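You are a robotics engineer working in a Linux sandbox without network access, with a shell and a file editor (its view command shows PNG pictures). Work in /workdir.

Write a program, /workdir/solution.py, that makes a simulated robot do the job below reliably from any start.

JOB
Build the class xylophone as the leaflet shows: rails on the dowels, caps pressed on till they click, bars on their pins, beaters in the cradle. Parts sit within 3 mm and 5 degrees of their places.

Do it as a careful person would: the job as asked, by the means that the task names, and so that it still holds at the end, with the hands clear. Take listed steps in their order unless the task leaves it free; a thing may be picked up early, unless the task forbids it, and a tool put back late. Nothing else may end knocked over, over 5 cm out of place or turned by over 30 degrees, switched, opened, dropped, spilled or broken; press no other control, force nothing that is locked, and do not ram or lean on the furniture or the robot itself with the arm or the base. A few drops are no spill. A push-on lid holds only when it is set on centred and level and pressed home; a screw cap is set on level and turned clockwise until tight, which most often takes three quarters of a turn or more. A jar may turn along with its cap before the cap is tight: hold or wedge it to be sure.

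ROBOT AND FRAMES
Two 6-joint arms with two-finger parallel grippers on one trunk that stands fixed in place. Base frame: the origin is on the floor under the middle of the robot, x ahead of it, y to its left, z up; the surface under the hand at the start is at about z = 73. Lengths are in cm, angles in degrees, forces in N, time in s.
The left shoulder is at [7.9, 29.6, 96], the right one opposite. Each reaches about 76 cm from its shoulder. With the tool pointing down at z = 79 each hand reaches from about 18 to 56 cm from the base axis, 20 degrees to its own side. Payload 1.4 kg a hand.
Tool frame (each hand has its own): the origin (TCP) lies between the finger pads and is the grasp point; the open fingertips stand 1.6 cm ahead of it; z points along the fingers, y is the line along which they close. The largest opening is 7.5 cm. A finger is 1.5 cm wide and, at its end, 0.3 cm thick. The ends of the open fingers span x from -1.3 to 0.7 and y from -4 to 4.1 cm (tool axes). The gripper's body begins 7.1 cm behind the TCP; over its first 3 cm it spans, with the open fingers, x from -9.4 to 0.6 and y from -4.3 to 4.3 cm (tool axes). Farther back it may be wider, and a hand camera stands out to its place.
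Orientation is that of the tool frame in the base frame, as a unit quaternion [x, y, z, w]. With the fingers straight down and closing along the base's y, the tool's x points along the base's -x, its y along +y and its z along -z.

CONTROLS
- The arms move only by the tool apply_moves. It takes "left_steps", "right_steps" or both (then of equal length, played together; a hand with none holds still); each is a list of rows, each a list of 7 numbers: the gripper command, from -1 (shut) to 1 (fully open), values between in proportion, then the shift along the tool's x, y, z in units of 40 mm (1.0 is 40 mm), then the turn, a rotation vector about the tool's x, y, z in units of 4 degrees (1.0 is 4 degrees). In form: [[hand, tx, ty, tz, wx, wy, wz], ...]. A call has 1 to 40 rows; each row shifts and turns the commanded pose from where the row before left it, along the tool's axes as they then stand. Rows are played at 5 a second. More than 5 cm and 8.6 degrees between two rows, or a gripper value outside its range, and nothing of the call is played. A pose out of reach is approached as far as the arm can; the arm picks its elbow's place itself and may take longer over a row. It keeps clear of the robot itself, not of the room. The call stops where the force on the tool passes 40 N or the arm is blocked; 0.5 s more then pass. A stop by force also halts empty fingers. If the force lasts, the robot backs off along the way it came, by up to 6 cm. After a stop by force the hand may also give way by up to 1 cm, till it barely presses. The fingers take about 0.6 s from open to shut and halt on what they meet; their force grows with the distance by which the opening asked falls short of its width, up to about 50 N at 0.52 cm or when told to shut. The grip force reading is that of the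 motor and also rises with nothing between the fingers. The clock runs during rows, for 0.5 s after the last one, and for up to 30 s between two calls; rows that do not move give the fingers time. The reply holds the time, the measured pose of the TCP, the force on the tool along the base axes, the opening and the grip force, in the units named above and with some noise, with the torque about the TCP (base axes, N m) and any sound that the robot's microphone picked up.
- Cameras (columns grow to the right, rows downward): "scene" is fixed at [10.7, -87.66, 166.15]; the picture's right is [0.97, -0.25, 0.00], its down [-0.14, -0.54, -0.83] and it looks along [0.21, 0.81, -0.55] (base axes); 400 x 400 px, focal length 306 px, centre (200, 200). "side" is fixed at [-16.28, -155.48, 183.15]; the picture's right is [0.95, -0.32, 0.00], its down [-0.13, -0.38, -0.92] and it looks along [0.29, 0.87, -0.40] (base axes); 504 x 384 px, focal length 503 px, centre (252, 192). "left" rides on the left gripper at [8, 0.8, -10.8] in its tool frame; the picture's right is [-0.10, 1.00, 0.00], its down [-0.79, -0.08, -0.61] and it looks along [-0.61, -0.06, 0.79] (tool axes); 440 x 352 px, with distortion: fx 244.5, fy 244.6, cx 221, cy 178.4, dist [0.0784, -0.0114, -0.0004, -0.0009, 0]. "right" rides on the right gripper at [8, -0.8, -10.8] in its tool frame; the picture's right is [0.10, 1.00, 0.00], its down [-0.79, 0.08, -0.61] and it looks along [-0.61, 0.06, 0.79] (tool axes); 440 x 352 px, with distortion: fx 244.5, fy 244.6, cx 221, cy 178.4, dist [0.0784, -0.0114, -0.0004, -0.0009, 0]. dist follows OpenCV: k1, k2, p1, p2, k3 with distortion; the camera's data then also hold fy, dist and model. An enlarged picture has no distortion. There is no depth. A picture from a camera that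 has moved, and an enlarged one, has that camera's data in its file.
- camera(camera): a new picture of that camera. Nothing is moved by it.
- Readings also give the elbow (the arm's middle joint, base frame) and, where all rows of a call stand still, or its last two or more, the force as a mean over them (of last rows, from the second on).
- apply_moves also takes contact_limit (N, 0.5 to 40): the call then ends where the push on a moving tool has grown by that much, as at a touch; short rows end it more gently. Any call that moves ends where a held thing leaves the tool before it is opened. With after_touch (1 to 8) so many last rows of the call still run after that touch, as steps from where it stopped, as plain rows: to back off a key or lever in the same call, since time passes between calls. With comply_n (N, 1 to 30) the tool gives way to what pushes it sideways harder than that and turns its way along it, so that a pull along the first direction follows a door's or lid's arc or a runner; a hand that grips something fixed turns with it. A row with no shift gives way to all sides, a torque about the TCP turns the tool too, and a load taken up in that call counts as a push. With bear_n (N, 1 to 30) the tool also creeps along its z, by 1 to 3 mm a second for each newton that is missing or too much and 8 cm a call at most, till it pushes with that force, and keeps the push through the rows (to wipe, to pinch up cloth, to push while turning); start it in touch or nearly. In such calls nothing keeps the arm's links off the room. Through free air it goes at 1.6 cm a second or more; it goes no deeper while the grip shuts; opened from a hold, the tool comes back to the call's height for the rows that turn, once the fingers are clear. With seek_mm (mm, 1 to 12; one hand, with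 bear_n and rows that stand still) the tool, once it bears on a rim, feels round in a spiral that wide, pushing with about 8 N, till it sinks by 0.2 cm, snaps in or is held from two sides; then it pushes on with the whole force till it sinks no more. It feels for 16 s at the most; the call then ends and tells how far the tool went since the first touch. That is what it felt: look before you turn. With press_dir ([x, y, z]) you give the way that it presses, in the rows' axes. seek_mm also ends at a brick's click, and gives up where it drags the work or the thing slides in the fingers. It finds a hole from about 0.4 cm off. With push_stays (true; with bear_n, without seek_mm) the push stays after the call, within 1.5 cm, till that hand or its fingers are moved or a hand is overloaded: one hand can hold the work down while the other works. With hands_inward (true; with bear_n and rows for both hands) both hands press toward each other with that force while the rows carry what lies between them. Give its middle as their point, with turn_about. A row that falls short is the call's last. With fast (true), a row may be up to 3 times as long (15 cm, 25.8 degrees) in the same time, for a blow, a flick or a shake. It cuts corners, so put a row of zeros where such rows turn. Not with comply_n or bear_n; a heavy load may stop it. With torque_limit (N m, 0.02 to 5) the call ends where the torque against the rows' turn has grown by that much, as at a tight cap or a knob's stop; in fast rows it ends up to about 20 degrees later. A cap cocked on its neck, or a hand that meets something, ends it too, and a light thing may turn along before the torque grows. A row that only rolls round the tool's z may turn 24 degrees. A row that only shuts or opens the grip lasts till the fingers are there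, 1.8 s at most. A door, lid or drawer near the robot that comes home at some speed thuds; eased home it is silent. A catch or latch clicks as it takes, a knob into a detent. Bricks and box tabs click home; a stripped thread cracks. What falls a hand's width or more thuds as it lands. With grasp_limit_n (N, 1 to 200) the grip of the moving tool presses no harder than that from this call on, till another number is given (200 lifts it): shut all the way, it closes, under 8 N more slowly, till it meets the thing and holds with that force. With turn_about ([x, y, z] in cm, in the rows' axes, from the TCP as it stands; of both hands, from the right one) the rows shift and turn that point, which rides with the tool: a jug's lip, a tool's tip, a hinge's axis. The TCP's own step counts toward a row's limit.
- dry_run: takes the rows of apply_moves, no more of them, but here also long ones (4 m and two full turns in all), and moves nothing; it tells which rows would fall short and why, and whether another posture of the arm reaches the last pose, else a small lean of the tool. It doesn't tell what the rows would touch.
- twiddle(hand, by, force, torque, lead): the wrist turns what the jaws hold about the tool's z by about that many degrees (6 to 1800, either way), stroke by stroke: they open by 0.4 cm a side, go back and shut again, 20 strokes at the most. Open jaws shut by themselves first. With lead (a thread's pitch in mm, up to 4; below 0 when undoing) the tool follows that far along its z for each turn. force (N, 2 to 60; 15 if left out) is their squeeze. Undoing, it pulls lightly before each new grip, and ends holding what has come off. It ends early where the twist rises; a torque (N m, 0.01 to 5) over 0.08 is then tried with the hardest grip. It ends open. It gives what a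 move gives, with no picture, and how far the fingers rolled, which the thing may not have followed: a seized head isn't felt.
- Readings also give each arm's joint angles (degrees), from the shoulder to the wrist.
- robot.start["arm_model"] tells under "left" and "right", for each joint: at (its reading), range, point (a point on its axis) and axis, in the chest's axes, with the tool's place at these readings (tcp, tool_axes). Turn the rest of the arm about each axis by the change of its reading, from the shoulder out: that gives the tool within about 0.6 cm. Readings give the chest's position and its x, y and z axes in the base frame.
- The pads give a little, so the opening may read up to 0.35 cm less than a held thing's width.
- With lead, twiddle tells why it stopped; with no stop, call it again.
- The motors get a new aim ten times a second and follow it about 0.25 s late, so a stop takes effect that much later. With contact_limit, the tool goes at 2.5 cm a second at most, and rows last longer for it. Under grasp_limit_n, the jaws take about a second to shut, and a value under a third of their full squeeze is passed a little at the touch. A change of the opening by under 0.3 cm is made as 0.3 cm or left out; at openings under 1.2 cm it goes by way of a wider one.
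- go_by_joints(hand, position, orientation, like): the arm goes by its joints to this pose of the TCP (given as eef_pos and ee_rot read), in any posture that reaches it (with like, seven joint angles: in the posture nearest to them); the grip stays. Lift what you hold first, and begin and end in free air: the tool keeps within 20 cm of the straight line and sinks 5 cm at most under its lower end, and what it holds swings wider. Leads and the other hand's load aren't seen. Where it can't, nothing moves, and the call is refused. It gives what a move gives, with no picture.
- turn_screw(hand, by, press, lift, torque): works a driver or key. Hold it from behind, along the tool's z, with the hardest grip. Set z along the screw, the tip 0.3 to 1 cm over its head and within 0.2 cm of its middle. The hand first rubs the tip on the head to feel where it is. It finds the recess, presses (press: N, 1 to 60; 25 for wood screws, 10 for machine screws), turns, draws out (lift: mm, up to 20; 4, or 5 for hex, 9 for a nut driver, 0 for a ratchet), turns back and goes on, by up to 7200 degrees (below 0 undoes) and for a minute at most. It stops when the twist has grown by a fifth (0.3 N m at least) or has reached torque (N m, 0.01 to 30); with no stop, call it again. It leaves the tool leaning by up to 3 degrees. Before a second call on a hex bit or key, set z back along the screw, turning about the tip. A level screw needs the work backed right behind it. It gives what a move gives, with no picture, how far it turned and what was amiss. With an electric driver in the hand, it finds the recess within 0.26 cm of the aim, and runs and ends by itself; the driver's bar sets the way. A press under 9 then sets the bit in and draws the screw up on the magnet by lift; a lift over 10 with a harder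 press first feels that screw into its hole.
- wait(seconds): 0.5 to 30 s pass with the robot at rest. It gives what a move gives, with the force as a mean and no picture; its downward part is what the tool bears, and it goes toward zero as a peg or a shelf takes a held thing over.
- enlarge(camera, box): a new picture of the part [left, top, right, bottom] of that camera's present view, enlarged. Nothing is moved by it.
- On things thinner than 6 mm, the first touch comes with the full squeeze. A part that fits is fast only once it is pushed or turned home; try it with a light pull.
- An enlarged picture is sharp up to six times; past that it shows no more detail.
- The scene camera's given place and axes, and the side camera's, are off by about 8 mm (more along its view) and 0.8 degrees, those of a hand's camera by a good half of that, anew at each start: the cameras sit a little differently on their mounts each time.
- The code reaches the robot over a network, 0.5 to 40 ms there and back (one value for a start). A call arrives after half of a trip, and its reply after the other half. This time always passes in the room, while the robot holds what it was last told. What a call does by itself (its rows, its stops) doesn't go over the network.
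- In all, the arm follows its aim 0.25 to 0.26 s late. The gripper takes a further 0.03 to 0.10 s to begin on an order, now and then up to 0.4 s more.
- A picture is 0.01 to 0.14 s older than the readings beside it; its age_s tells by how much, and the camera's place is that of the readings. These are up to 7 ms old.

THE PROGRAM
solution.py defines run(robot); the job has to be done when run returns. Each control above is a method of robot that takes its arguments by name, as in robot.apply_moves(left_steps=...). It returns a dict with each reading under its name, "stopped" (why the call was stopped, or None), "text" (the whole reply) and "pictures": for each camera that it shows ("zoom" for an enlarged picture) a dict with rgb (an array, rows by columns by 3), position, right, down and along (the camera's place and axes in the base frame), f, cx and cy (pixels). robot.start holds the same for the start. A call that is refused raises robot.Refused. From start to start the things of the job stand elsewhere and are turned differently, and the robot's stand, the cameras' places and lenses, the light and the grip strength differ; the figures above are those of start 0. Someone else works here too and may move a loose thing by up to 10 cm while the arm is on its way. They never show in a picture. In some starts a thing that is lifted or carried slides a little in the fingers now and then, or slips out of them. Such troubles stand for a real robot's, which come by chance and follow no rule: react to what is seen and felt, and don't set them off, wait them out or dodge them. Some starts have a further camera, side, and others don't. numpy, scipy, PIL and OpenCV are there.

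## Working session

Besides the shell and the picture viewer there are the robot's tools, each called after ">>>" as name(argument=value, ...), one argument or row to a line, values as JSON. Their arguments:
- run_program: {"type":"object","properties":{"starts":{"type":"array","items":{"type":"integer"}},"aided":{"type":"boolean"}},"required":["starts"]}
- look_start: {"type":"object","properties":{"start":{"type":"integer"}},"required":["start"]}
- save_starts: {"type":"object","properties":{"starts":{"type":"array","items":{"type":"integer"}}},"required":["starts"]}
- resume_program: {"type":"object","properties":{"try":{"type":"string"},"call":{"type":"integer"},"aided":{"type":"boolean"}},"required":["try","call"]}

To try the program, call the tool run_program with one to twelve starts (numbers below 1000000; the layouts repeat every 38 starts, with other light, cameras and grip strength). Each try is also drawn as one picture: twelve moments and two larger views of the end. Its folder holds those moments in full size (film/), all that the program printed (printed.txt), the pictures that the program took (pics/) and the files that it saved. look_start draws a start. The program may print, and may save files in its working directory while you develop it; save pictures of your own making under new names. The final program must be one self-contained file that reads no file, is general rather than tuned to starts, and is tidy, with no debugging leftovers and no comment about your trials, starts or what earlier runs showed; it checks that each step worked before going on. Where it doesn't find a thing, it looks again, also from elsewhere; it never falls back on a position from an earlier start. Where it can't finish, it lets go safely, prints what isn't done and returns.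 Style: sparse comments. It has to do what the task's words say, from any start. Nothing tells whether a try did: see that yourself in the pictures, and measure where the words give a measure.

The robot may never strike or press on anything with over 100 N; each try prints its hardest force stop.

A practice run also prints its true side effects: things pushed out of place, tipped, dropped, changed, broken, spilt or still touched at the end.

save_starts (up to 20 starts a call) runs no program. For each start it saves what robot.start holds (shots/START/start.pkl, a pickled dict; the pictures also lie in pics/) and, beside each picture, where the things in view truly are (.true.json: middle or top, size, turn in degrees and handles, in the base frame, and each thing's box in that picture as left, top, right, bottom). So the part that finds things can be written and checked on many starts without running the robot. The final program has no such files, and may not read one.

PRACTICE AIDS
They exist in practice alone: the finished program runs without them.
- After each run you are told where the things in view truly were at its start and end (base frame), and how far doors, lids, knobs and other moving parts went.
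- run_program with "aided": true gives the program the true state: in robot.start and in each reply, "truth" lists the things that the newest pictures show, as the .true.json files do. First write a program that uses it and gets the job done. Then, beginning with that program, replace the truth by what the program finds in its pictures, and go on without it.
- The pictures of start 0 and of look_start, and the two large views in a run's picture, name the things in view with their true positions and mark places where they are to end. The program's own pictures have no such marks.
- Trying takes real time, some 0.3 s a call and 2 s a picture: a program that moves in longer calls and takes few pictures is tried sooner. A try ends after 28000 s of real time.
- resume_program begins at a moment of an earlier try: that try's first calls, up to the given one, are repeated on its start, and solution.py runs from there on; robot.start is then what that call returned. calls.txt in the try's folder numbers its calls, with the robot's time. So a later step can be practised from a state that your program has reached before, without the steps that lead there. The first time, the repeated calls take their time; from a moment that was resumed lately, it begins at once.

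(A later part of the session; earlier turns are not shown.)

```bash
cd /workdir; cat src/e_kit.py src/f_plan.py
```

```text
# ---------------------------------------------------------------- the parts and where they are

TABLE = 73.0
PITCHES = np.arange(-50, 51, 5) * DEG
PAD = 1.25


def spins(axis, degrees):
    return np.array([pose(R=rot(axis * a * DEG)) for a in degrees])


class Part:
    """A part: T is its pose (None while unknown), rest its pose on a flat top, and mark its plainest spot.

    patch is the length, width and height of what shows in its colour.
    pinches lists where the fingers may close on it (middle, axis, cost), and depth how far past they reach.
    guide is the height over its place at which it meets its pins or dowels; keys are the points that meet them.
    """

    def __init__(self, kind):
        self.kind, self.T, self.fitted, self.rest, self.mark = kind, None, False, np.eye(4), np.zeros(3)
        self.turns, self.rolls, self.colour = spins(Z, (0, 180)), None, "red"
        if kind == "rail":
            self.shape, self.keys = rail_shape(), np.outer((1, -1), X * RAIL_HOLE)
            self.pinches = [(np.array([i * PIN_PITCH, 0, 2.3]), X, cost)
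                            for i, cost in ((0, 0.5), (1, 0.1), (-1, 0.1), (2, 0.2), (-2, 0.2))]
            self.width, self.depth, self.guide = PIN_PITCH + 0.38, 0.6, DOWEL_TOP - WALL_TOP
            self.patch = (26, 1.14, FELT_TOP)
        elif kind == "cap":
            self.shape, self.keys = cap_shape(), np.zeros((1, 3))
            self.turns, self.rolls = spins(Z, range(0, 360, 15)), Z
            self.pinches = [(apply(T, (x, 0, z)), T[:3, 1], cost) for T in self.turns[:12]
                            for x, z, cost in ((0, 0.85, 0), (0.25, 1.25, 1.5), (-0.25, 1.25, 1.5))]
            self.width, self.depth, self.guide = 1.56, 0.55, DOWEL_TOP - WALL_TOP - RAIL_TOP
            self.colour, self.patch = "black", (1.56, 1.56, 0.8)
        elif kind == "beater":
            self.shape, self.keys = beater_shape(), np.outer((1, -1), X * 7.5)
            self.turns, self.rolls = spins(X, (0, 10, -10, 20, -20)), X
            self.pinches = [(X * x, Y, 0.03 * abs(x - 2)) for x in (2, -1, -4)]
            self.width, self.depth, self.guide = 1.1, 0.62, 1.0
            self.rest, self.mark = pose(Z * 0.87, rot(-Y * 1.9 * DEG)), X * 9.9
            self.patch = (2.4, 2.4, 1.2)
        else:
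            index = BARS.index(kind)
            self.shape, self.keys = bar_shape(index), np.outer((1, -1), X * 0.553 * bar_length(index) / 2)
            self.pinches = [(np.array([x, 0, 0.55]), Y, 0.25 * abs(x)) for x in (0, 2, -2)]
            self.width, self.depth, self.guide = 2.48, 0.25, PIN_TOP - FELT_TOP
            self.colour, self.patch = kind, (bar_length(index), 2.48, 0.8)
        self.shades, self.last = [self.colour] + ["felt"] * (self.colour == "red"), None
        self.name = kind + " bar" if kind in BARS else kind
        points = np.vstack([s.edges[:, 0] for s in self.shape])
        self.cloud = points[np.unique(np.rint(points / 0.5), axis=0, return_index=True)[1]]

    @property
    def firm(self):
        return self.fitted and self.kind in ("rail", "cap")

    def gripped(self, gap):
        return self.width - 0.45 < gap < self.width + 0.2

    def lose(self, near=None):
        self.T, self.fitted, self.last = None, False, self.T[:3, 3] if near is None else near

    def misses(self, T, target):
        """How far its keys are, when it is at T, from theirs at the target."""
        return apply(T, self.keys) - apply(target, self.keys)

    def doubts(self, T):
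        """The likely and the possible error of a guess at its pose."""
        if self.kind == "cap":
            return spread((0.4, 0.4, 0.05), (0.5, 0.5, 15)), spread((0.5, 0.5, 0.3), (6, 6, 20))
        if self.kind == "beater":
            return spread((0.4, 0.4, 0.08), (0.3, 0.3, 4)), spread(0.5, 7)
        return spread((0.6, 0.4, 0.06), (0.5, 0.3, 2), T), spread((0.8, 0.5, 0.5), (14, 5, 3), T)

    def grips(self, T):
        """Tool poses, in its own axes, that pinch it when it lies at T, and what speaks against each."""
        grips, costs, up = [], [], T[2, :3]
        for (middle, axis, cost), sign in itertools.product(self.pinches, (1, -1)):
            if abs(axis @ up) < 0.3:
                y = sign * axis
                down = unit((up @ y) * y - up)
                for pitch in PITCHES:
                    z = rot(-y * pitch) @ down
                    pad = middle - down * (0.35 * np.cos(pitch) + 0.6 * abs(np.sin(pitch)) - self.depth)
                    grips.append(pose(pad - PAD * z, np.c_[np.cross(y, z), y, z]))
                    costs.append(cost + 2 * abs(axis @ up))
        return np.array(grips).reshape(-1, 4, 4), np.array(costs)


@functools.lru_cache
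def hand_cloud(gap):
    """Points on the fingers, the gripper's body and its camera, in the tool's axes."""
    points = []
    for back in np.r_[0:3:0.3, 3:9:0.7]:
        far, thick = -0.65 - 0.75 * back, max(0.3 + 0.18 * back, 0.46 * back - 0.5)
        for share in np.linspace(0, 1, 5 + int(1.5 * back)):
            x = 0.6 + share * (far - 0.6)
            points += [(x, side * (gap / 2 + y), 1.6 - back) for side in (1, -1) for y in (0, thick * (1 - 0.7 * share))]
    body = itertools.product(np.linspace(-9.4, 1, 8), np.linspace(-5, 5, 7), (-7, -11, -16))
    camera = np.array([p for p in itertools.product((-2.4, -0.8, 0.8, 2.4), (-3, -1.5, 0, 1.5, 3), (0.3, -2.6))])
    return np.vstack([points, list(body), camera @ rot(-Y * 38 * DEG).T + (8, 0, -10.8)])


def clearance(points, scene, enough=3.0):
    """About how far the points stay from the scene's solids."""
    for solids, T in scene:
        local = apply(inv(T), points)
        low, high = local.min(0), local.max(0)
        for s in solids:
            if (s.low < high + enough).all() and (s.high > low - enough).all():
                near = local[((local > s.low - enough) & (local < s.high + enough)).all(1)]
                if len(near):
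                    enough = min(enough, (near @ s.planes[:, :3].T + s.planes[:, 3]).max(1).min())
    return enough


class Kit:
    """The box on its board (T), and the parts."""

    def __init__(self):
        self.T, self.box, self.board = None, box_shape(), board_shape()
        self.parts = [Part(kind) for kind in ("rail",) * 2 + ("cap",) * 4 + BARS + ("beater",) * 2]
        leaflet = [(x + lean * z, y, z) for x, lean in ((14.5, 0.36), (40, 0)) for y in (-23, 23) for z in (-1.2, 32)]
        self.around = [block((-60, 60), (-90, 90), (-5, -BOARD_THICKNESS), "table"), Solid(leaflet, "paper")]

    def steps(self):
        """The leaflet's steps, in order: the kind of part and its place in the box's axes."""
        for a, b in (DOWELS[:2], DOWELS[2:]):
            yield "rail", flat((a[0] + b[0]) / 2, 0, WALL_TOP, np.arctan2(a[1] - b[1], a[0] - b[0]))
        for x, y in DOWELS:
            yield "cap", flat(x, y, WALL_TOP + RAIL_TOP)
        for i, colour in enumerate(BARS):
            yield colour, flat(MIDDLE, (3.5 - i) * BAR_PITCH, WALL_TOP + FELT_TOP)
        for x in NOTCHES:
            yield "beater", flat(x, 0, CRADLE_AXIS, -90 * DEG)

    def landmarks(self):
        """What stands firmly enough to tell where a camera is."""
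        return [(self.box + self.board, self.T)] + [(p.shape, p.T) for p in self.parts if p.firm]

    def others(self, *but):
        return [(p.shape, p.T) for p in self.parts if p.T is not None and not p.firm and p not in but]

    def obstacles(self, but=None):
        return self.landmarks() + self.others(but) + [(self.around, self.T)]

    def guesses(self, part, P, visible):
        """Poses of the part that would give a patch of its colour at the points P, the likeliest first."""
        length, width, height = part.patch
        middle, (variances, axes) = P.mean(0), np.linalg.eigh(np.cov(P[:, :2].T))
        axis, (across, along) = np.r_[axes[:, 1], 0], np.sqrt(12 * np.maximum(variances, 0))
        if not (0.45 * width < across < 1.5 * width + 0.3 and 0.4 * length < along < length + 2):
            return []
        if length < 3 and not all(visible(middle + 1.3 * d) for d in (X, -X, Y, -Y)):
            return []
        if part.kind == "cap":
            lying = pose(middle) @ spins(Z, range(0, 360, 45)) @ pose(-X * height, rot(Y * 90 * DEG))
            return [pose(middle - Z * height), *lying]
        if part.kind == "beater":
            x, y, _ = apply(inv(self.T), middle)
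            if abs(x - part.mark[0]) < 3 and abs(abs(y) - REST_Y) < 1.5:
                return [self.T @ flat(0, np.sign(y) * REST_Y, REST_AXIS)]
            return list(pose(middle) @ spins(Z, range(0, 360, 15)) @ pose(R=part.rest[:3, :3]) @ pose(-part.mark))
        reach = (P - middle) @ axis
        ends = [end - way * length / 2 for end, way in ((reach.min(), -1), (reach.max(), 1))
                if visible(middle + axis * (end + way))]
        if not ends or np.ptp(ends) > 2.5:
            return []
        return [flat(*middle + axis * np.mean(ends) - Z * height, np.arctan2(axis[1], axis[0]))]

    def spots(self, part, rest):
        """Poses at which the part, resting like this, can be set down: on the bare board, or a rail across the box."""
        grid = itertools.product(np.arange(-17, 8, 3), np.arange(-33, 34, 3), np.arange(-180, 180, 30) * DEG)
        spots = np.array([flat(x, y, 0, yaw) for x, y, yaw in grid]) @ rest
        points = np.einsum("nij,kj->nki", spots[:, :2, :3], part.cloud[::3]) + spots[:, None, :2, 3]
        edge = 0.8 if part.kind == "rail" else 2.0
        free = (np.abs(points - (-4.3, 0)) < (16.5 - edge, 38 - edge)).all((1, 2))
        free &= (np.abs(points) > (12.3, 18.3)).any(2).all(1)
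        spots, points = spots[free], points[free]
        others = [apply(inv(self.T) @ p.T, p.cloud)[:, :2] for p in self.parts if p.T is not None and p is not part]
        spots = spots[cKDTree(np.vstack(others)).query(points, distance_upper_bound=2)[0].min(1) > 1.5]
        if part.kind == "rail":
            spots = np.vstack([spots, flat(MIDDLE, 0, WALL_TOP, 90 * DEG) @ part.turns])
        return self.T @ spots


# ---------------------------------------------------------------- choosing arms, grips and ways

Move = namedtuple("Move", "cost arm grip opening target")
HOVER = 4.5


def effort(arm, T):
    """How awkward these tool poses are for the arm, with the lift above them; infinite out of reach."""
    above = T.copy()
    above[..., 2, 3] += HOVER
    slack = np.minimum(arm.slack(T), arm.slack(above))
    lean = np.arccos(np.clip(-T[..., 2, 2], -1, 1))
    cost = (lean / (33 * DEG)) ** 3 + 1.5 * np.clip(1 - slack / (15 * DEG), 0, 1) ** 2 + 0.6 * np.abs(T[..., 2, 0] + 0.2)
    return np.where((slack > 1.5 * DEG) & (lean < 52 * DEG), cost, np.inf)


def fits(kit, part, T, opening):
    """Whether the hand, opened that far, can come straight down to T."""
    points, scene = apply(T, hand_cloud(opening)), kit.obstacles(part)
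    tips = points[:, 2] < T[2, 3] + 1.5
    return (clearance(points[~tips], scene, 0.6) >= 0.6
            and clearance(np.vstack([points[tips] + Z * h for h in (0, 1, 2, 3)]), scene, 0.1) >= 0.1)


def best_move(kit, arms, part, T, targets, openings, shunned=()):
    """The easiest way to take the part from T to one of the targets in one grip, or None.

    openings remembers, for each grip at T, how far the fingers have room to open.
    """
    grips, costs = part.grips(T)
    if not len(grips):
        return None
    table = np.array([costs + effort(arm, T @ grips) + effort(arm, targets[:, None] @ grips) for arm in arms])
    for arm, grip in shunned:
        table[arms.index(arm)] += 0.5 * np.exp(-((grips - grip) ** 2).sum((1, 2)) / 0.1)
    best, table = table.argmin(1), table.min(1)
    for k in np.argsort(table, None)[:min(np.isfinite(table).sum(), 300)]:
        a, g = np.unravel_index(k, table.shape)
        target = targets[best[a, g]]
        if g not in openings:
            widths = (part.width + spare for spare in (1.5, 1.0, 0.6) if part.kind != "rail" or spare < 1.2)
            openings[g] = next((w for w in widths if fits(kit, part, T @ grips[g], w + 0.15)), None)
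        if openings[g] and fits(kit, part, target @ grips[g], part.width):
            return Move(table[a, g], arms[a], grips[g], openings[g], target)
    return None


def reach_costs(arms, part, T, spots, others):
    """For each spot, the least effort of one grip (as for a part lying at T) that serves it and one of the others."""
    grips, costs = part.grips(T)
    best = np.full(len(spots), np.inf)
    for arm in arms:
        fixed = costs + effort(arm, others[:, None] @ grips).min(0, initial=np.inf)
        useful = np.argsort(fixed)[:min(np.isfinite(fixed).sum(), 80)]
        best = np.minimum(best, (fixed[useful] + effort(arm, spots[:, None] @ grips[useful])).min(1, initial=np.inf))
    return best


def plan(kit, arms, part, targets, shunned=()):
    """The next move that brings the part to one of the targets: at once, or by way of a spot on the board."""
    openings = {}
    best = best_move(kit, arms, part, part.T, targets, openings, shunned)
    if best and best.cost < 4.5:
        return best
    spots = kit.spots(part, part.rest)
    if not len(spots):
        return best
    ranks = reach_costs(arms, part, part.T, spots, part.T[None]) + reach_costs(arms, part, spots[0], spots, targets)
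    ranks += 0.01 * np.linalg.norm(spots[:, :3, 3] - part.T[:3, 3], axis=1)
    for k in np.argsort(ranks)[:min(np.isfinite(ranks).sum(), 12)]:
        if best and ranks[k] + 2 >= best.cost:
            break
        first = best_move(kit, arms, part, part.T, spots[k][None], openings, shunned)
        second = first and best_move(kit, arms, part, spots[k], targets, {})
        if second and (not best or first.cost + second.cost + 2 < best.cost):
            best = first._replace(cost=first.cost + second.cost + 2)
    return best


def nearest_spot(kit, arm):
    """Where the arm can most easily set down what it holds."""
    spots = kit.spots(arm.holds, arm.holds.rest)
    costs = effort(arm, spots @ arm.grip) + 0.03 * np.linalg.norm(spots[:, :3, 3] - arm.T[:3, 3], axis=1)
    for k in np.argsort(costs)[:min(np.isfinite(costs).sum(), 100)]:
        if fits(kit, arm.holds, spots[k] @ arm.grip, arm.holds.width + 0.6):
            return spots[k]
    raise Trouble(f"there is no room to set the {arm.holds.name} down")


def view(arm, point, height):
    """A tool pose that high over the point from which the camera sees it past the fingers; None if out of reach."""
    bearing = np.arctan2(point[1] - 30 * arm.side, point[0] - 6)
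    angles = np.array(list(itertools.product(np.arange(-75, 76, 15), np.arange(-25, 41, 5)))) * DEG
    poses = np.array([tool((0, 0, point[2] + height), yaw, pitch) for yaw, pitch in angles])
    cameras = poses @ arm.eye
    rays = cameras[:, :3, :3] @ (0, -0.25, 1)
    poses[:, :2, 3] = (point - cameras[:, :3, 3] + rays * (cameras[:, 2, 3:] - point[2]) / rays[:, 2:])[:, :2]
    cost = np.abs(angles - (0.3 * bearing, 0)) @ (0.4, 1) + np.where(arm.slack(poses) > 5 * DEG, 0, np.inf)
    return poses[cost.argmin()] if np.isfinite(cost).any() else None


def route(kit, arm, goal):
    """Tool poses from here to the goal: up, across as low as is safe, and down."""
    start, part = arm.T, arm.holds
    cloud, scene = hand_cloud(max(arm.gap, arm.opening))[::3], kit.obstacles(part)
    if part:
        cloud = np.vstack([cloud, apply(inv(arm.grip), part.cloud)])
    least = min(arm.slack(start), arm.slack(goal), 1 * DEG) - 0.5 * DEG
    for height in np.arange(min(start[2, 3], goal[2, 3]), 104, 1.5):
        a, b = arm.raised(start, height), arm.raised(goal, height)
        qa, qb = arm.cal.joints(np.array([a, b]))
        length = np.linalg.norm(b[:3, 3] - a[:3, 3])
        rows = max(length / 3.5, np.abs(qb - qa).max() / (6.5 * DEG)) / (0.5 if part else 0.7)
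        shares = 0.5 - 0.5 * np.cos(np.linspace(0, np.pi, int(rows) + 2))
        arc = np.array([arm.cal.tool(q) for q in qa + np.outer(shares, qb - qa)])
        chord = a[:3, 3] + np.outer(shares, b[:3, 3] - a[:3, 3])
        hump = np.minimum(a[2, 3] + 0.6 * length * shares, b[2, 3] + 0.6 * length * (1 - shares))
        chord[:, 2] = np.maximum(chord[:, 2], np.minimum(hump, height))
        for bulge in ((0, 0, 0), (1, 1, 0), (1, 1, 1)):
            across = arc.copy()
            across[:, :3, 3] = chord + bulge * (arc[:, :3, 3] - chord)
            if arm.slack(across).min() > least:
                points = np.vstack([apply(T, cloud) for T in across])
                if points[:, 2].min() > kit.T[2, 3] + 2.6 and clearance(points, scene, 1.3) >= 1.3:
                    return straight(start, a) + list(across) + straight(b, goal)
    raise Trouble("no free way for the arm")
```

```bash
cd /workdir; cat src/g_eyes.py
```

```text
# ---------------------------------------------------------------- looking

class Eyes:
    """Keeps the arms' calibrations and the parts' poses up to date from the hands' cameras."""

    def __init__(self, kit):
        self.kit = kit

    def hand(self, arm, T, held=True):
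        scene = [(hand_shade(round(arm.gap, 1)), T)]
        return scene + [(arm.holds.shape, T @ inv(arm.grip))] if held and arm.holds else scene

    def find_camera(self, arm):
        """Finds how the camera sits on the hand, from the open fingertips in its picture."""
        gap, here = round(arm.gap, 1), np.eye(4)
        pic = arm.photo(apply(arm.T, Z * 0.5), 2.4)
        match = Match([pic], arm.mount, [(fingertips(gap), here)], [], arm.mount[:3, 3], spread(0.45, 0.4),
                      [(hand_shade(gap, False), here)])
        return match.share, inv(match.moved(here)) @ arm.mount

    def find_box(self, arm):
        """Looks for the box's brown from above and sets the arm's calibration roughly by it; tells whether it is seen."""
        pic, camera = arm.photo(), arm.T @ arm.eye
        x, y = np.mgrid[10:90:0.5, -60:60:0.5]
        P = apply(inv(camera), np.dstack([x, y, np.full_like(x, TABLE + 3.5)]))
        uv, free = pic.project(P), render(pic, camera, self.hand(arm, arm.T))[0] != "hand"
        seen = pic.inside(uv) & (P[..., 2] > 5) & (sample(ndimage.minimum_filter(free, 15).astype(np.float32), uv) > 0.5)
        light, red, yellow = np.moveaxis(sample(pic.tones, uv), -1, 0)
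        bright = seen & (light >= np.percentile(light[seen], 70))
        light, red, yellow = (a - np.median(a[bright]) for a in (light, red, yellow))
        brown = (light < -0.3) & (red > 0.12) & (red < 0.75) & (yellow > 0)
        evidence = np.where(brown, 1, np.where(light < -0.3, -0.3, -1)).astype(np.float32) * seen
        best, grid = (300, None), np.dstack([*np.mgrid[-22:22.1:0.5, -22:22.1:0.5], np.zeros((89, 89))])
        for yaw in np.arange(-30, 31, 5) * DEG:
            outside = (np.abs(grid @ rot(Z * yaw))[..., :2] - (10.8, 16.75)).max(-1)
            kernel = np.where(outside < 0, 1, -0.7 * (outside < 2.5)).astype(np.float32)
            score = cv2.filter2D(evidence, -1, kernel, borderType=cv2.BORDER_CONSTANT) / 4 - 60 * abs(yaw)
            k = np.unravel_index(score.argmax(), score.shape)
            if score[k] > best[0]:
                best = score[k], flat(x[k], y[k], TABLE + BOARD_THICKNESS, yaw)
        box = best[1]
        if box is None:
            return False
        if self.kit.T is None:
            self.kit.T = pose(box[:3, 3])
        H = np.eye(6)
        H[:3, 3:] = np.cross(box[:3, 3] - arm.T[:3, 3], np.eye(3))
        H = H[[0, 1, 5]] / np.array([[1.5], [1.5], [5 * DEG]])
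        arm.cal.learn(arm.q, self.kit.T @ inv(box) @ arm.T, H.T @ H)
        return self.find_arm(arm, [pic])

    def find_arm(self, arm, pics):
        """Finds where the tool truly is, from the box, the board and the fitted parts in its pictures.

        The farther that is from where it should be, the more edges have to speak for it.
        """
        for extra in (spread(0.08, 0.2), spread(0.6, 2)):
            T, cov = arm.T, 2 * arm.cal.doubt(arm.q) + extra
            for _ in range(3):
                match = Match(pics, T @ arm.eye, self.kit.landmarks(), self.hand(arm, T), T[:3, 3], cov,
                              self.kit.others(arm.holds))
                T, cov = inv(match.moved(np.eye(4))) @ T, spread(0.3, 1)
                if np.linalg.norm(match.shift * (1, 1, 1, 20, 20, 20)) < 0.6 or match.count < 80:
                    break
            d, prior = diff(T, arm.T), arm.cal.doubt(arm.q) + spread(0.08, 0.2)
            surprise = d @ np.linalg.solve(np.eye(6) + match.info @ prior, match.info @ d)
            if match.share > 0.5 and match.count > min(25 + 4 * surprise, 130):
                arm.cal.learn(arm.q, T, match.info)
                return True
        return False

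    def look(self, arm, point=None, zoom=2.5):
        pics = [arm.photo()] + ([] if point is None else [arm.photo(point, zoom)])
        self.find_arm(arm, pics)
        return pics

    def match(self, arm, pics, part, T, cov):
        """The part's pose near T that suits the pictures best, and the share of its outline seen there."""
        held = part is arm.holds
        others = self.kit.landmarks() + self.kit.others(part, arm.holds) + self.hand(arm, arm.T, not held)
        pivot = apply(arm.T, Z * PAD) if held else apply(T, part.mark)
        match = Match(pics, arm.T @ arm.eye, [(part.shape, T)], others, pivot, cov)
        if part.rolls is not None:
            axis = T[:3, :3] @ part.rolls
            match.shift[3:] -= (match.shift[3:] @ axis) * axis
        return match.moved(T), match.share * (match.count >= 10)

    def either(self, arm, pics, part, T, likely, possible):
        """Matches with the likely spread, and with the wider one if that leaves doubt."""
        found, share = self.match(arm, pics, part, T, likely)
        if share < 0.8:
            other, _ = self.match(arm, pics, part, T, possible)
            other, better = self.match(arm, pics, part, other, 0.2 * possible)
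            if better > share + 0.1:
                return other, better
        return found, share

    def patches(self, arm, pic, part):
        """For each patch of the part's colour that nothing known explains, a list of the poses that it suggests."""
        camera = arm.T @ arm.eye
        expected, ground = render(pic, camera, self.kit.obstacles(part) + self.hand(arm, arm.T))
        free = ~ndimage.binary_dilation(np.isin(expected, part.shades + ["hand"]), iterations=3)
        mask = ndimage.binary_fill_holes(coloured(pic, expected, part.colour) & free & ~np.isin(expected, ("", "paper")))
        rays = pic.rays(np.indices(pic.size).T.astype(float)) @ camera[:3, :3].T
        size = (ground - camera[2, 3]) / np.minimum(rays[..., 2], -0.01) / pic.f
        core = ndimage.distance_transform_edt(mask) * size > 0.45
        labels, count = ndimage.label(ndimage.binary_closing(mask, iterations=2) if part.kind == "rail" else core)

        def visible(P):
            uv = pic.project(apply(inv(camera), P))
            return pic.inside(uv, 1) and free[int(uv[1]), int(uv[0])]

        for pixels in (labels == k + 1 for k in range(count)):
            if part.kind != "rail":
                pixels = mask & (ndimage.distance_transform_edt(~pixels) * size < 0.55)
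            levels, counts = np.unique(ground[pixels].round(1), return_counts=True)
            guesses = []
            for level in levels[np.argsort(-counts)[:2]] if pixels.sum() > 20 else ():
                P = camera[:3, 3] + rays[pixels] * (level + part.patch[2] - camera[2, 3]) / rays[pixels][:, 2:]
                if 17 < P[:, 0].mean() < 85:
                    guesses += self.kit.guesses(part, P, visible)
            if guesses:
                yield guesses

    def detect(self, arm, pics, part):
        """The part's likeliest pose anywhere in the first picture, and the share of its outline seen there."""
        best = None, 0
        for guesses in self.patches(arm, pics[0], part):
            close = pics[:1] + ([arm.photo(apply(guesses[0], part.mark), 4.5)] if part.patch[0] < 3 else [])
            for T in guesses:
                found = self.either(arm, close, part, T, *part.doubts(T))
                best = max(best, found, key=lambda f: f[1] - 0.1 * (f is found and T is not guesses[0]))
                if best[1] > 0.85:
                    return best
        return best

    def gone(self, arm, pic, part):
        """Whether the picture shows the part's spot without its colour."""
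        camera, scene = arm.T @ arm.eye, self.kit.obstacles(part) + self.hand(arm, arm.T)
        if not pic.inside(pic.project(apply(inv(camera) @ part.T, part.cloud))).any():
            return False
        expected, heights = render(pic, camera, scene + [(part.shape, part.T)])
        own = np.isin(expected, part.shades) & (heights > render(pic, camera, scene)[1])
        own &= ~ndimage.binary_dilation(expected == "hand", iterations=6)
        near = ndimage.binary_dilation(coloured(pic, expected, part.colour), iterations=4)
        return own.sum() > 100 and near[own].mean() < 0.4

    def scan(self, arm, pics, least=0.78):
        """Forgets the loose parts that have gone from their spots, and looks for all whose poses are unknown."""
        parts, absent = [p for p in self.kit.parts if not p.fitted and p is not arm.holds], set()
        for part in parts:
            if part.T is not None and self.gone(arm, pics[0], part):
                part.lose()
        for part in parts:
            if part.T is None and part.kind not in absent:
                T, share = self.detect(arm, pics, part)
                if share > least:
                    part.T = T
                else:
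                    absent.add(part.kind)

    def see_lying(self, arm, part, around=False):
        """Looks at a part where it is thought to lie, or also around; tells whether it is seen."""
        pics = self.look(arm, apply(part.T, part.mark))
        T, share = self.either(arm, pics, part, part.T, spread((0.3, 0.3, 0.08), (0.5, 0.5, 3)), spread((1, 1, 0.4), 6))
        if around and share < 0.8:
            T, share = max((T, share), self.detect(arm, pics, part), key=lambda found: found[1] + 0.1 * (found[0] is T))
        if share > 0.55:
            part.T = T
        if around:
            self.scan(arm, pics)
        return share > 0.55 and part.T is not None

    def see_held(self, arm, target):
        """Looks at how the part sits between the fingers, and at its target; tells whether it is held."""
        part, point = arm.holds, apply(arm.T, Z * PAD)
        if part.kind == "rail":
            point = min(apply(target, part.keys + Z * 2), key=lambda key: np.linalg.norm(key - point))
        pics = self.look(arm, point)
        likely, possible = spread((0.08, 0.06, 0.08), (0.7, 1.2, 0.7), arm.T), spread((0.6, 0.1, 0.6), (2, 12, 2), arm.T)
        T, share = self.either(arm, pics, part, arm.T @ inv(arm.grip), likely, possible)
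        if share > 0.5:
            arm.grip = inv(T) @ arm.T
        return share > 0.5
```

```bash
cd /workdir; cat src/h_job.py; cat dev/dbg.py; cat dev/ed.py dev/build.py
```

```text
# ---------------------------------------------------------------- the job

class Job:
    def __init__(self, robot):
        self.kit = Kit()
        self.eyes = Eyes(self.kit)
        self.arms = [Arm(robot, "left"), Arm(robot, "right")]
        self.shunned = []

    def home(self, arm):
        return tool((26, 47 * arm.side, 95), 40 * DEG * arm.side, 10 * DEG)

    def park(self, arm):
        if np.linalg.norm(arm.T[:3, 3] - self.home(arm)[:3, 3]) > 8:
            arm.run(route(self.kit, arm, self.home(arm)))

    def find_bearings(self, arm):
        """Finds how the arm's camera sits, and then where the box is."""
        found = []
        for T in [self.home(arm)] + [tool((x, y * arm.side, 95), 0, 5 * DEG) for x, y in ((30, 35), (30, 25), (38, 42))]:
            arm.swing(T)
            found.append(self.eyes.find_camera(arm))
            if found[-1][0] > 0.8:
                break
        arm.eye = max(found, key=lambda f: f[0])[1]
        for x, y in ((30, 8), (34, 20), (34, -4), (40, 10), (30, 32)):
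            arm.swing(tool((x, y * arm.side, 97), 0, 5 * DEG))
            if self.eyes.find_box(arm):
                return
        raise Trouble("the box isn't seen")

    def travel(self, arm, goal, opening=0):
        self.park(self.arms[arm is self.arms[0]])
        if 0 < opening < arm.opening:
            arm.fingers(opening)
        arm.run(route(self.kit, arm, goal))
        if opening > arm.opening:
            arm.fingers(opening)
        arm.settle()

    def look_at(self, point, height=19, least=0.78):
        arm = self.arms[int(point[1] < self.kit.T[1, 3])]
        goal = view(arm, point, height)
        if goal is not None:
            with contextlib.suppress(Trouble):
                self.travel(arm, goal, 7.5)
                self.eyes.scan(arm, self.eyes.look(arm), least)

    def survey(self):
        for arm in self.arms:
            arm.swing(self.home(arm))
        for arm in self.arms:
            self.find_bearings(arm)
            for x, y in ((-16, 8), (-15, 30), (9, 35)):
                self.look_at(apply(self.kit.T, (x, y * arm.side, 0)))
            self.park(arm)

    def search(self, parts):
        """Looks all over till these parts are found: first where one was last, and in the end from closer by."""
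        grid = [(19, 32), (5, 48), (-17, 46), (-22, 26), (-23, 6), (-6, 8), (6, 8), (-4, 28)]
        points = [apply(self.kit.T, (x, y * side, 0)) for x, y in grid for side in (-1, 1)]
        last = [np.r_[p.last[:2], self.kit.T[2, 3]] for p in parts if p.T is None and p.last is not None][:1]
        if last:
            points = last + sorted(points, key=lambda point: np.linalg.norm(point - last[0]))
        for (height, least), point in itertools.product(((19, 0.72), (13, 0.6)), points):
            if all(p.T is not None for p in parts):
                return
            self.look_at(point, height, least)

    def pick(self, part, move):
        arm, before = move.arm, part.T
        self.travel(arm, shifted(part.T @ move.grip, Z * HOVER), move.opening)
        if not self.eyes.see_lying(arm, part, around=True):
            part.lose(before[:3, 3])
            raise Trouble(f"the {part.name} isn't where it was")
        if np.linalg.norm(diff(part.T, before) * (1, 1, 1, 10, 10, 10)) > 1.2:
            raise Trouble(f"the {part.name} has moved")
        self.shunned.append((part, arm, move.grip))
        arm.line(shifted(part.T @ move.grip, Z * 1.6), 0.7)
        if not arm.lower(part.T @ move.grip):
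            raise Trouble(f"the fingers don't get down around the {part.name}")
        self.eyes.see_lying(arm, part)
        grip = inv(part.T) @ arm.T
        grip = grip @ pose(Y * apply(inv(grip) @ move.grip, Z * PAD)[1])
        arm.fingers(0)
        if not part.gripped(arm.gap):
            raise Trouble(f"the fingers didn't close on the {part.name}")
        arm.holds, arm.grip = part, grip
        arm.rise(2.5)

    def offset(self, arm, target):
        return arm.holds.misses(arm.T @ inv(arm.grip), target)

    def check_hold(self, arm, target):
        if not (arm.holds.gripped(arm.gap) and self.eyes.see_held(arm, target)):
            raise Trouble(f"the {arm.holds.name} isn't seen between the fingers")
        if arm.slack(target @ arm.grip) < 0:
            raise Trouble(f"the {arm.holds.name} has slid in the fingers")

    def sink(self, arm, target, guide):
        """Lets the held part down onto its pins or dowels and leans on it lightly; tells whether it slid over them."""
        def height():
            return self.offset(arm, target)[:, 2].mean()

        arm.lower(shifted(target @ arm.grip, Z * (guide - 0.5)), free=False)
        for force in (3, 6):
            if height() > guide - 0.4:
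                arm.bear(-Z * force)
        return height() < guide - 0.4

    def lower_onto(self, arm, target):
        """Brings the held part down over its pins or dowels, as far as it goes freely."""
        guide = arm.holds.guide
        self.check_hold(arm, target)
        if np.abs(self.offset(arm, shifted(target, Z * (guide + 2)))).max() > 0.8:
            arm.line(shifted(target @ arm.grip, Z * (guide + 2)), 0.7)
        for aside in [(0, 0, 0)] * 3 + [rot(Z * a * DEG) @ X * 0.15 for a in (0, 180, 90, 270)]:
            aim = shifted(target, aside)
            arm.lower(shifted(aim @ arm.grip, Z * (guide + 0.6)))
            self.check_hold(arm, target)
            if self.sink(arm, aim, guide):
                arm.lower(target @ arm.grip, free=False)
                self.check_hold(arm, target)
                miss = np.abs(self.offset(arm, target))
                if miss[:, :2].max() < 0.45 and miss[:, 2].max() < 0.8:
                    return
            arm.rise(guide + 1.5 - self.offset(arm, target)[:, 2].min())
        raise Trouble(f"the {arm.holds.name} doesn't go on")

    def press(self, arm):
        """Presses down harder and harder till it clicks."""
        with contextlib.suppress(Trouble):
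            for force in (10, 16, 21, 25, 29, 33, 37, 41):
                if not arm.clicked:
                    arm.bear(-Z * force)
        arm.bear(-Z * 0)

    def let_go(self, arm):
        part, arm.holds = arm.holds, None
        arm.fingers(part.width + 0.4)
        arm.rise(HOVER)

    def put_on(self, arm, target):
        part, arm.clicked = arm.holds, False
        self.travel(arm, shifted(target @ arm.grip, Z * (part.guide + 2)))
        self.lower_onto(arm, target)
        if part.kind == "cap":
            self.press(arm)
        part.T = target
        self.let_go(arm)
        if part.kind == "cap":
            fitted = arm.clicked
        else:
            arm.fingers(next((w for w in (6, 4.5, 3) if fits(self.kit, None, arm.T, w + 0.8)), arm.opening))
            fitted = self.eyes.see_lying(arm, part) and np.linalg.norm(part.misses(part.T, target), axis=1).max() < 0.3
        if not fitted:
            raise Trouble(f"the {part.name} isn't seated")
        part.T, part.fitted = target, True

    def set_down(self, arm, spot):
        self.travel(arm, shifted(spot @ arm.grip, Z * HOVER))
        self.eyes.see_held(arm, spot)
        arm.line(shifted(spot @ arm.grip, Z * 1.2), 0.7)
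        arm.lower(shifted(spot @ arm.grip, -Z * 0.1), free=False)
        arm.holds.T = spot
        self.let_go(arm)

    def recover(self, arm):
        """Gets the hand empty and clear again after a step that went wrong."""
        for _ in range(3):
            with contextlib.suppress(Trouble):
                if arm.holds:
                    arm.fingers(0)
                    if not arm.holds.gripped(arm.gap):
                        arm.holds.lose(arm.T[:3, 3])
                        arm.holds = None
                if arm.holds:
                    self.set_down(arm, nearest_spot(self.kit, arm))
                elif arm.T[2, 3] < self.kit.T[2, 3] + 11:
                    arm.fingers(max(arm.opening, arm.gap + 0.5))
                    arm.rise(HOVER)
                return
        raise Trouble(f"the {arm.hand} arm doesn't get clear")

    def choose(self, kind, targets):
        """The part of this kind that is easiest to bring to the targets, and its next move."""
        parts = [p for p in self.kit.parts if p.kind == kind and not p.fitted]
        self.search(parts)
        known = [p for p in parts if p.T is not None]
        there = [p for p in known if np.linalg.norm(p.T[:3, 3] - targets[0, :3, 3]) < 2.5]
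        moves = [(p, plan(self.kit, self.arms, p, targets, [s[1:] for s in self.shunned if s[0] is p]))
                 for p in there or known]
        if not any(move for _, move in moves):
            raise Trouble(f"the {parts[0].name} " + ("can't be taken where it lies" if known else "isn't found"))
        return min((m for m in moves if m[1]), key=lambda m: m[1].cost)

    def fit(self, kind, place):
        targets = self.kit.T @ place @ Part(kind).turns
        self.shunned = []
        for _ in range(12):
            part, move = self.choose(kind, targets)
            try:
                self.pick(part, move)
                if any(np.allclose(move.target, T) for T in targets):
                    return self.put_on(move.arm, move.target)
                self.set_down(move.arm, move.target)
            except Trouble:
                self.recover(move.arm)
        raise Trouble(f"the {part.name} doesn't get to its place")

    def build(self):
        self.survey()
        self.search(self.kit.parts)
        for kind, place in self.kit.steps():
            self.fit(kind, place)

    def finish(self):
        for arm in self.arms:
            with contextlib.suppress(Trouble):
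                if self.kit.T is not None:
                    self.recover(arm)
                    self.park(arm)


def run(robot):
    job = Job(robot)
    try:
        job.build()
    except Trouble as trouble:
        left = ", ".join(part.name for part in job.kit.parts if not part.fitted)
        print(f"Not finished: {trouble}. Still to be fitted: {left}.")
    job.finish()
import pickle,time,traceback,os
np.set_printoptions(precision=2,suppress=True,linewidth=200)
LOG=open('log.txt','w');STATE=dict(t=0,n=0,calls=0,truth={},last=[]);SAVE=[]
def log(*a):
    print('[%d %.0f]'%(STATE['calls'],STATE['t']),*a,file=LOG,flush=True)
class Spy:
    def __init__(s,r): s.r=r;s.start=r.start;s.Refused=r.Refused;s.take(r.start)
    def take(s,r):
        STATE['t']=r.get('time',STATE['t'])
        if r.get('truth'): STATE['last']=r['truth']
        odd={k:v for k,v in r.items() if not k.startswith(('left_','right_','chest','time','text','pictures','truth','arm_model')) and 'times; it has' not in k and 'joints allow' not in k and 'head pan' not in k and not(k=='stopped' and v is None)}
        if odd: log('   REPLY',odd)
    def __getattr__(s,n):
        f=getattr(s.r,n)
        def g(**k):
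            STATE['calls']+=1;r=f(**k);s.take(r);return r
        return g
def d6(d): return '%s %s'%(d[:3],d[3:]/DEG)
def overlay(pic,C,group,others,im=None,col=(0,255,0)):
    im=np.ascontiguousarray(pic.rgb[:,:,::-1]).copy() if im is None else im
    V=inv(C);P,n,st=outline(pic,[(a,V@T) for a,T in group],[(a,V@T) for a,T in others],5)
    for (u,v),k in zip(pic.project(P),st.any(1)): cv2.circle(im,(int(u*8+.5),int(v*8+.5)),4,col if k else (255,255,0),-1,cv2.LINE_AA,3)
    return im
def tr(part,T):
    """truth minus estimate of the part's middle"""
    lo=np.min([s.low for s in part.shape],0);hi=np.max([s.high for s in part.shape],0);c=apply(T,(lo+hi)/2)
    ts=[t for t in STATE['last'] if part.kind in t['name'].split()]
    if not ts: return ''
    t=min(ts,key=lambda t:np.linalg.norm(np.array(t['centre'])-c))
    return 'truth-est %s yaw %.0f/%.1f tilt %s'%(np.array(t['centre'])-c,t['yaw'],yaw_of(T)/DEG,t['tilt'])
def wrapm(cls,name):
    def deco(f):
        old=getattr(cls,name)
        setattr(cls,name,lambda s,*a,**k:f(old,s,*a,**k))
    return deco
_Match=Match
class Match(_Match):
    def __init__(s,*a):
        _Match.__init__(s,*a);STATE['match']=s
@wrapm(Eyes,'find_arm')
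def _(old,s,arm,pics):
    T=arm.T;ok=old(s,arm,pics);m=STATE['match']
    log('  reg',arm.hand[0],'OK' if ok else 'FAIL','%.2f/%d'%(m.share,m.count),d6(diff(arm.T,T)),'sd',np.sqrt(np.diag(arm.cal.doubt(arm.q)))[:3]);STATE['pics']=pics
    if not ok: shot(s,arm,pics,None,None,'regfail')
    return ok
def shot(s,arm,pics,part,T,tag):
    ims=[]
    for p in pics:
        im=overlay(p,arm.T@arm.eye,s.kit.landmarks(),s.hand(arm,arm.T)+s.kit.others(arm.holds))
        if part: im=overlay(p,arm.T@arm.eye,[(part.shape,T)],s.kit.landmarks()+s.kit.others(part,arm.holds)+s.hand(arm,arm.T,False),im,(255,0,255))
        ims.append(im)
    im=np.hstack(ims);n='%04d_%s'%(STATE['calls'],tag);cv2.putText(im,n,(4,345),0,.5,(0,255,255),1);cv2.imwrite('v'+n+'.jpg',im)
@wrapm(Eyes,'either')
def _(old,s,arm,pics,part,T,*a):
    F,sh=old(s,arm,pics,part,T,*a);tag='held' if arm.holds is part else 'lying'
    log('  see',tag,part.kind,'%.2f/%d'%(sh,STATE['match'].count),d6(diff(F,T)),'box',apply(inv(s.kit.T),F[:3,3]),'tilt %.1f'%(np.arccos(min(1,F[2,2]))/DEG));shot(s,arm,pics,part,F,tag+'_'+part.kind)
    return F,sh
@wrapm(Arm,'step')
def _(old,s,goal,*a):
    q=s.q;old(s,goal,*a);log('     step z %.2f'%s.T[2,3],d6(diff(s.T,goal)),'F',s.force.round(0),'| aim',(s.aim-q)/DEG,'went',(s.q-q)/DEG)
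@wrapm(Arm,'bear')
def _(old,s,f,*a):
    old(s,f,*a);log('     bear',f,s.T[:3,3],'F',s.force,'gap',s.gap,'CLICK' if s.clicked else '')
@wrapm(Arm,'fingers')
def _(old,s,o):
    old(s,o);log('  fingers %.2f -> %.2f'%(o,s.gap))
@wrapm(Job,'pick')
def _(old,s,part,m):
    T=part.T@m.grip;log('PICK',part.kind,m.arm.hand,'at',part.T[:3,3],'pitch %.0f yaw %.0f cost %.1f open %.1f'%(np.arcsin(-T[2,0])/DEG,np.arctan2(-T[0,1],T[1,1])/DEG,m.cost,m.opening),'to',m.target[:3,3]);return old(s,part,m)
@wrapm(Job,'put_on')
def _(old,s,arm,T):
    log('PUT',arm.holds.kind,apply(inv(s.kit.T),T[:3,3]));return old(s,arm,T)
@wrapm(Job,'set_down')
def _(old,s,arm,T):
    log('SET',arm.holds.kind,apply(inv(s.kit.T),T[:3,3]));STATE['notes'].append('set');return old(s,arm,T)
STATE['notes']=[]
def _ti(s,*a):
    Exception.__init__(s,*a);log('TROUBLE',*a);STATE['notes'].append('[%d %s]'%(STATE['calls'],str(a[0]).replace('the ','')[:46]))
Trouble.__init__=_ti
@wrapm(Job,'look_at')
def _(old,s,p,*a):
    log('LOOK',apply(inv(s.kit.T),p),*a);old(s,p,*a);STATE['looks']=STATE.get('looks',0)+1;log('   missing',[q.kind for q in s.kit.parts if q.T is None])
@wrapm(Part,'lose')
def _(old,s,*a):
    log('LOSE',s.kind);STATE['notes'].append('lose '+s.kind);old(s,*a)
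@wrapm(Eyes,'find_camera')
def _(old,s,arm):
    r=old(s,arm);log('eye',arm.hand,'%.2f'%r[0],d6(diff(r[1],arm.mount)));return r
@wrapm(Job,'fit')
def _(old,s,kind,place):
    STATE['notes'].append(kind[:3]+'@%d'%STATE['calls']);old(s,kind,place)
_run=run
def run(robot):
    t0=time.time()
    try: _run(Spy(robot))
    finally: print(' '.join(STATE['notes']),'| looks',STATE.get('looks'),'real %.0f'%(time.time()-t0))
JL=open('joints.txt','w')
@wrapm(Arm,'note')
def _(old,s,r):
    q=s.q;old(s,r);h=s.hand+'_'
    if q is not None: JL.write(' '.join('%.5f'%v for v in np.r_[STATE['calls'],s.side,r['time'],s.holds is not None,q,s.aim,s.q,r[h+'ft_force'],r[h+'moment'],r[h+'joint angles'],r[h+'eef_pos'],r[h+'ee_rot']])+'\n');JL.flush()
def sub(f,a,b,n=1):
    f='/workdir/'+f;s=open(f).read();assert a in s,(f,a);open(f,'w').write(s.replace(a,b) if n==0 else s.replace(a,b,n))
def between(f,a,b,new):
    f='/workdir/'+f;s=open(f).read();i=s.index(a);j=s.index(b,i) if b else len(s);open(f,'w').write(s[:i]+new+s[j:])
import sys,glob
src=''.join(open(f).read() for f in sorted(glob.glob('/workdir/src/*.py')))
for t in sys.argv[1:]: src+='\n\n'+open('/workdir/dev/%s.py'%t).read()
compile(src,'solution.py','exec')
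open('/workdir/solution.py','w').write(src);print(len(src.splitlines()),'lines')
```

```bash
cd /workdir; for d in runs/024*; do echo $d; cat $d/printed.txt | tail -3; done
```

```text
runs/024_start104
Not finished: the blue bar can't be taken where it lies. Still to be fitted: blue bar, purple bar, pink bar, beater, beater.
rai@73 lose pink rai@120 cap@160 lose cap cap@210 cap@288 cap@343 [384 stopped in row 5 (right hand): arm was blocked] [387 cap isn't seated] red@436 ora@484 [499 no free way for arm] set yel@559 gre@609 tea@648 blu@700 [700 blue bar can't be taken where it lies] | looks 8 real 829
runs/024_start44
rai@69 set rai@136 cap@174 cap@222 cap@276 cap@331 lose pink red@389 set ora@459 yel@511 [550 yellow bar isn't seated] gre@594 tea@650 blu@692 pur@737 pin@780 bea@820 bea@854 set | looks 9 real 992
runs/024_start76
rai@116 set rai@185 set lose pink cap@258 lose cap cap@306 [315 no free way for arm] [315 no free way for arm] lose pink cap@389 cap@474 red@524 ora@574 yel@625 gre@675 tea@722 blu@776 pur@839 pin@891 bea@936 bea@974 set | looks 20 real 1241
runs/024_start78
Not finished: the cap can't be taken where it lies. Still to be fitted: cap, red bar, orange bar, yellow bar, green bar, teal bar, blue bar, purple bar, pink bar, beater, beater.
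rai@85 lose cap lose cap rai@140 cap@181 cap@228 cap@272 lose blue cap@329 [329 cap can't be taken where it lies] | looks 9 real 398
runs/024_start86
Not finished: the rail doesn't get to its place. Still to be fitted: rail, cap, cap, cap, cap, red bar, orange bar, yellow bar, green bar, teal bar, blue bar, purple bar, pink bar, beater, beater.
rai@64 lose green lose purple lose pink rai@105 lose rail lose teal lose rail [111 rail isn't where it was] lose cap lose teal lose cap lose pink lose rail lose pink lose rail [155 rail isn't where it was] lose teal lose purple lose pink lose green [215 no free way for arm] [215 no free way for arm] lose teal lose rail lose green lose pink lose rail [268 rail isn't where it was] lose cap lose yellow lose teal lose purple lose pink lose rail lose pink lose rail [316 rail isn't where it was] lose purple lose pink lose rail lose teal lose pink lose rail [352 rail isn't where it was] lose purple lose pink lose rail lose pink lose rail [385 rail isn't where it was] lose purple lose pink lose rail lose pink lose rail [418 rail isn't where it was] lose purple lose pink lose rail lose pink lose rail [451 rail isn't where it was] lose teal lose purple lose pink [488 no free way for arm] [490 left hand fell short at row 15 (row 15: arm wo] lose teal lose rail lose green lose pink lose rail [541 rail isn't where it was] lose pink lose purple lose pink lose rail lose pink lose rail [570 rail isn't where it was] lose purple lose pink lose rail lose pink lose rail [603 rail isn't where it was] lose purple lose pink lose rail lose pink lose rail [636 rail isn't where it was] [638 rail doesn't get to its place] | looks 86 real 931
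runs/024_start93
Not finished: the yellow bar can't be taken where it lies. Still to be fitted: yellow bar, green bar, teal bar, blue bar, purple bar, pink bar, beater, beater.
rai@60 lose green rai@100 lose pink cap@162 [169 cap has moved] cap@210 cap@251 cap@297 red@351 [452 red bar doesn't go on] set [517 red bar isn't seated] ora@557 yel@599 [644 yellow bar isn't seated] [644 yellow bar can't be taken where it lies] | looks 7 real 666
```

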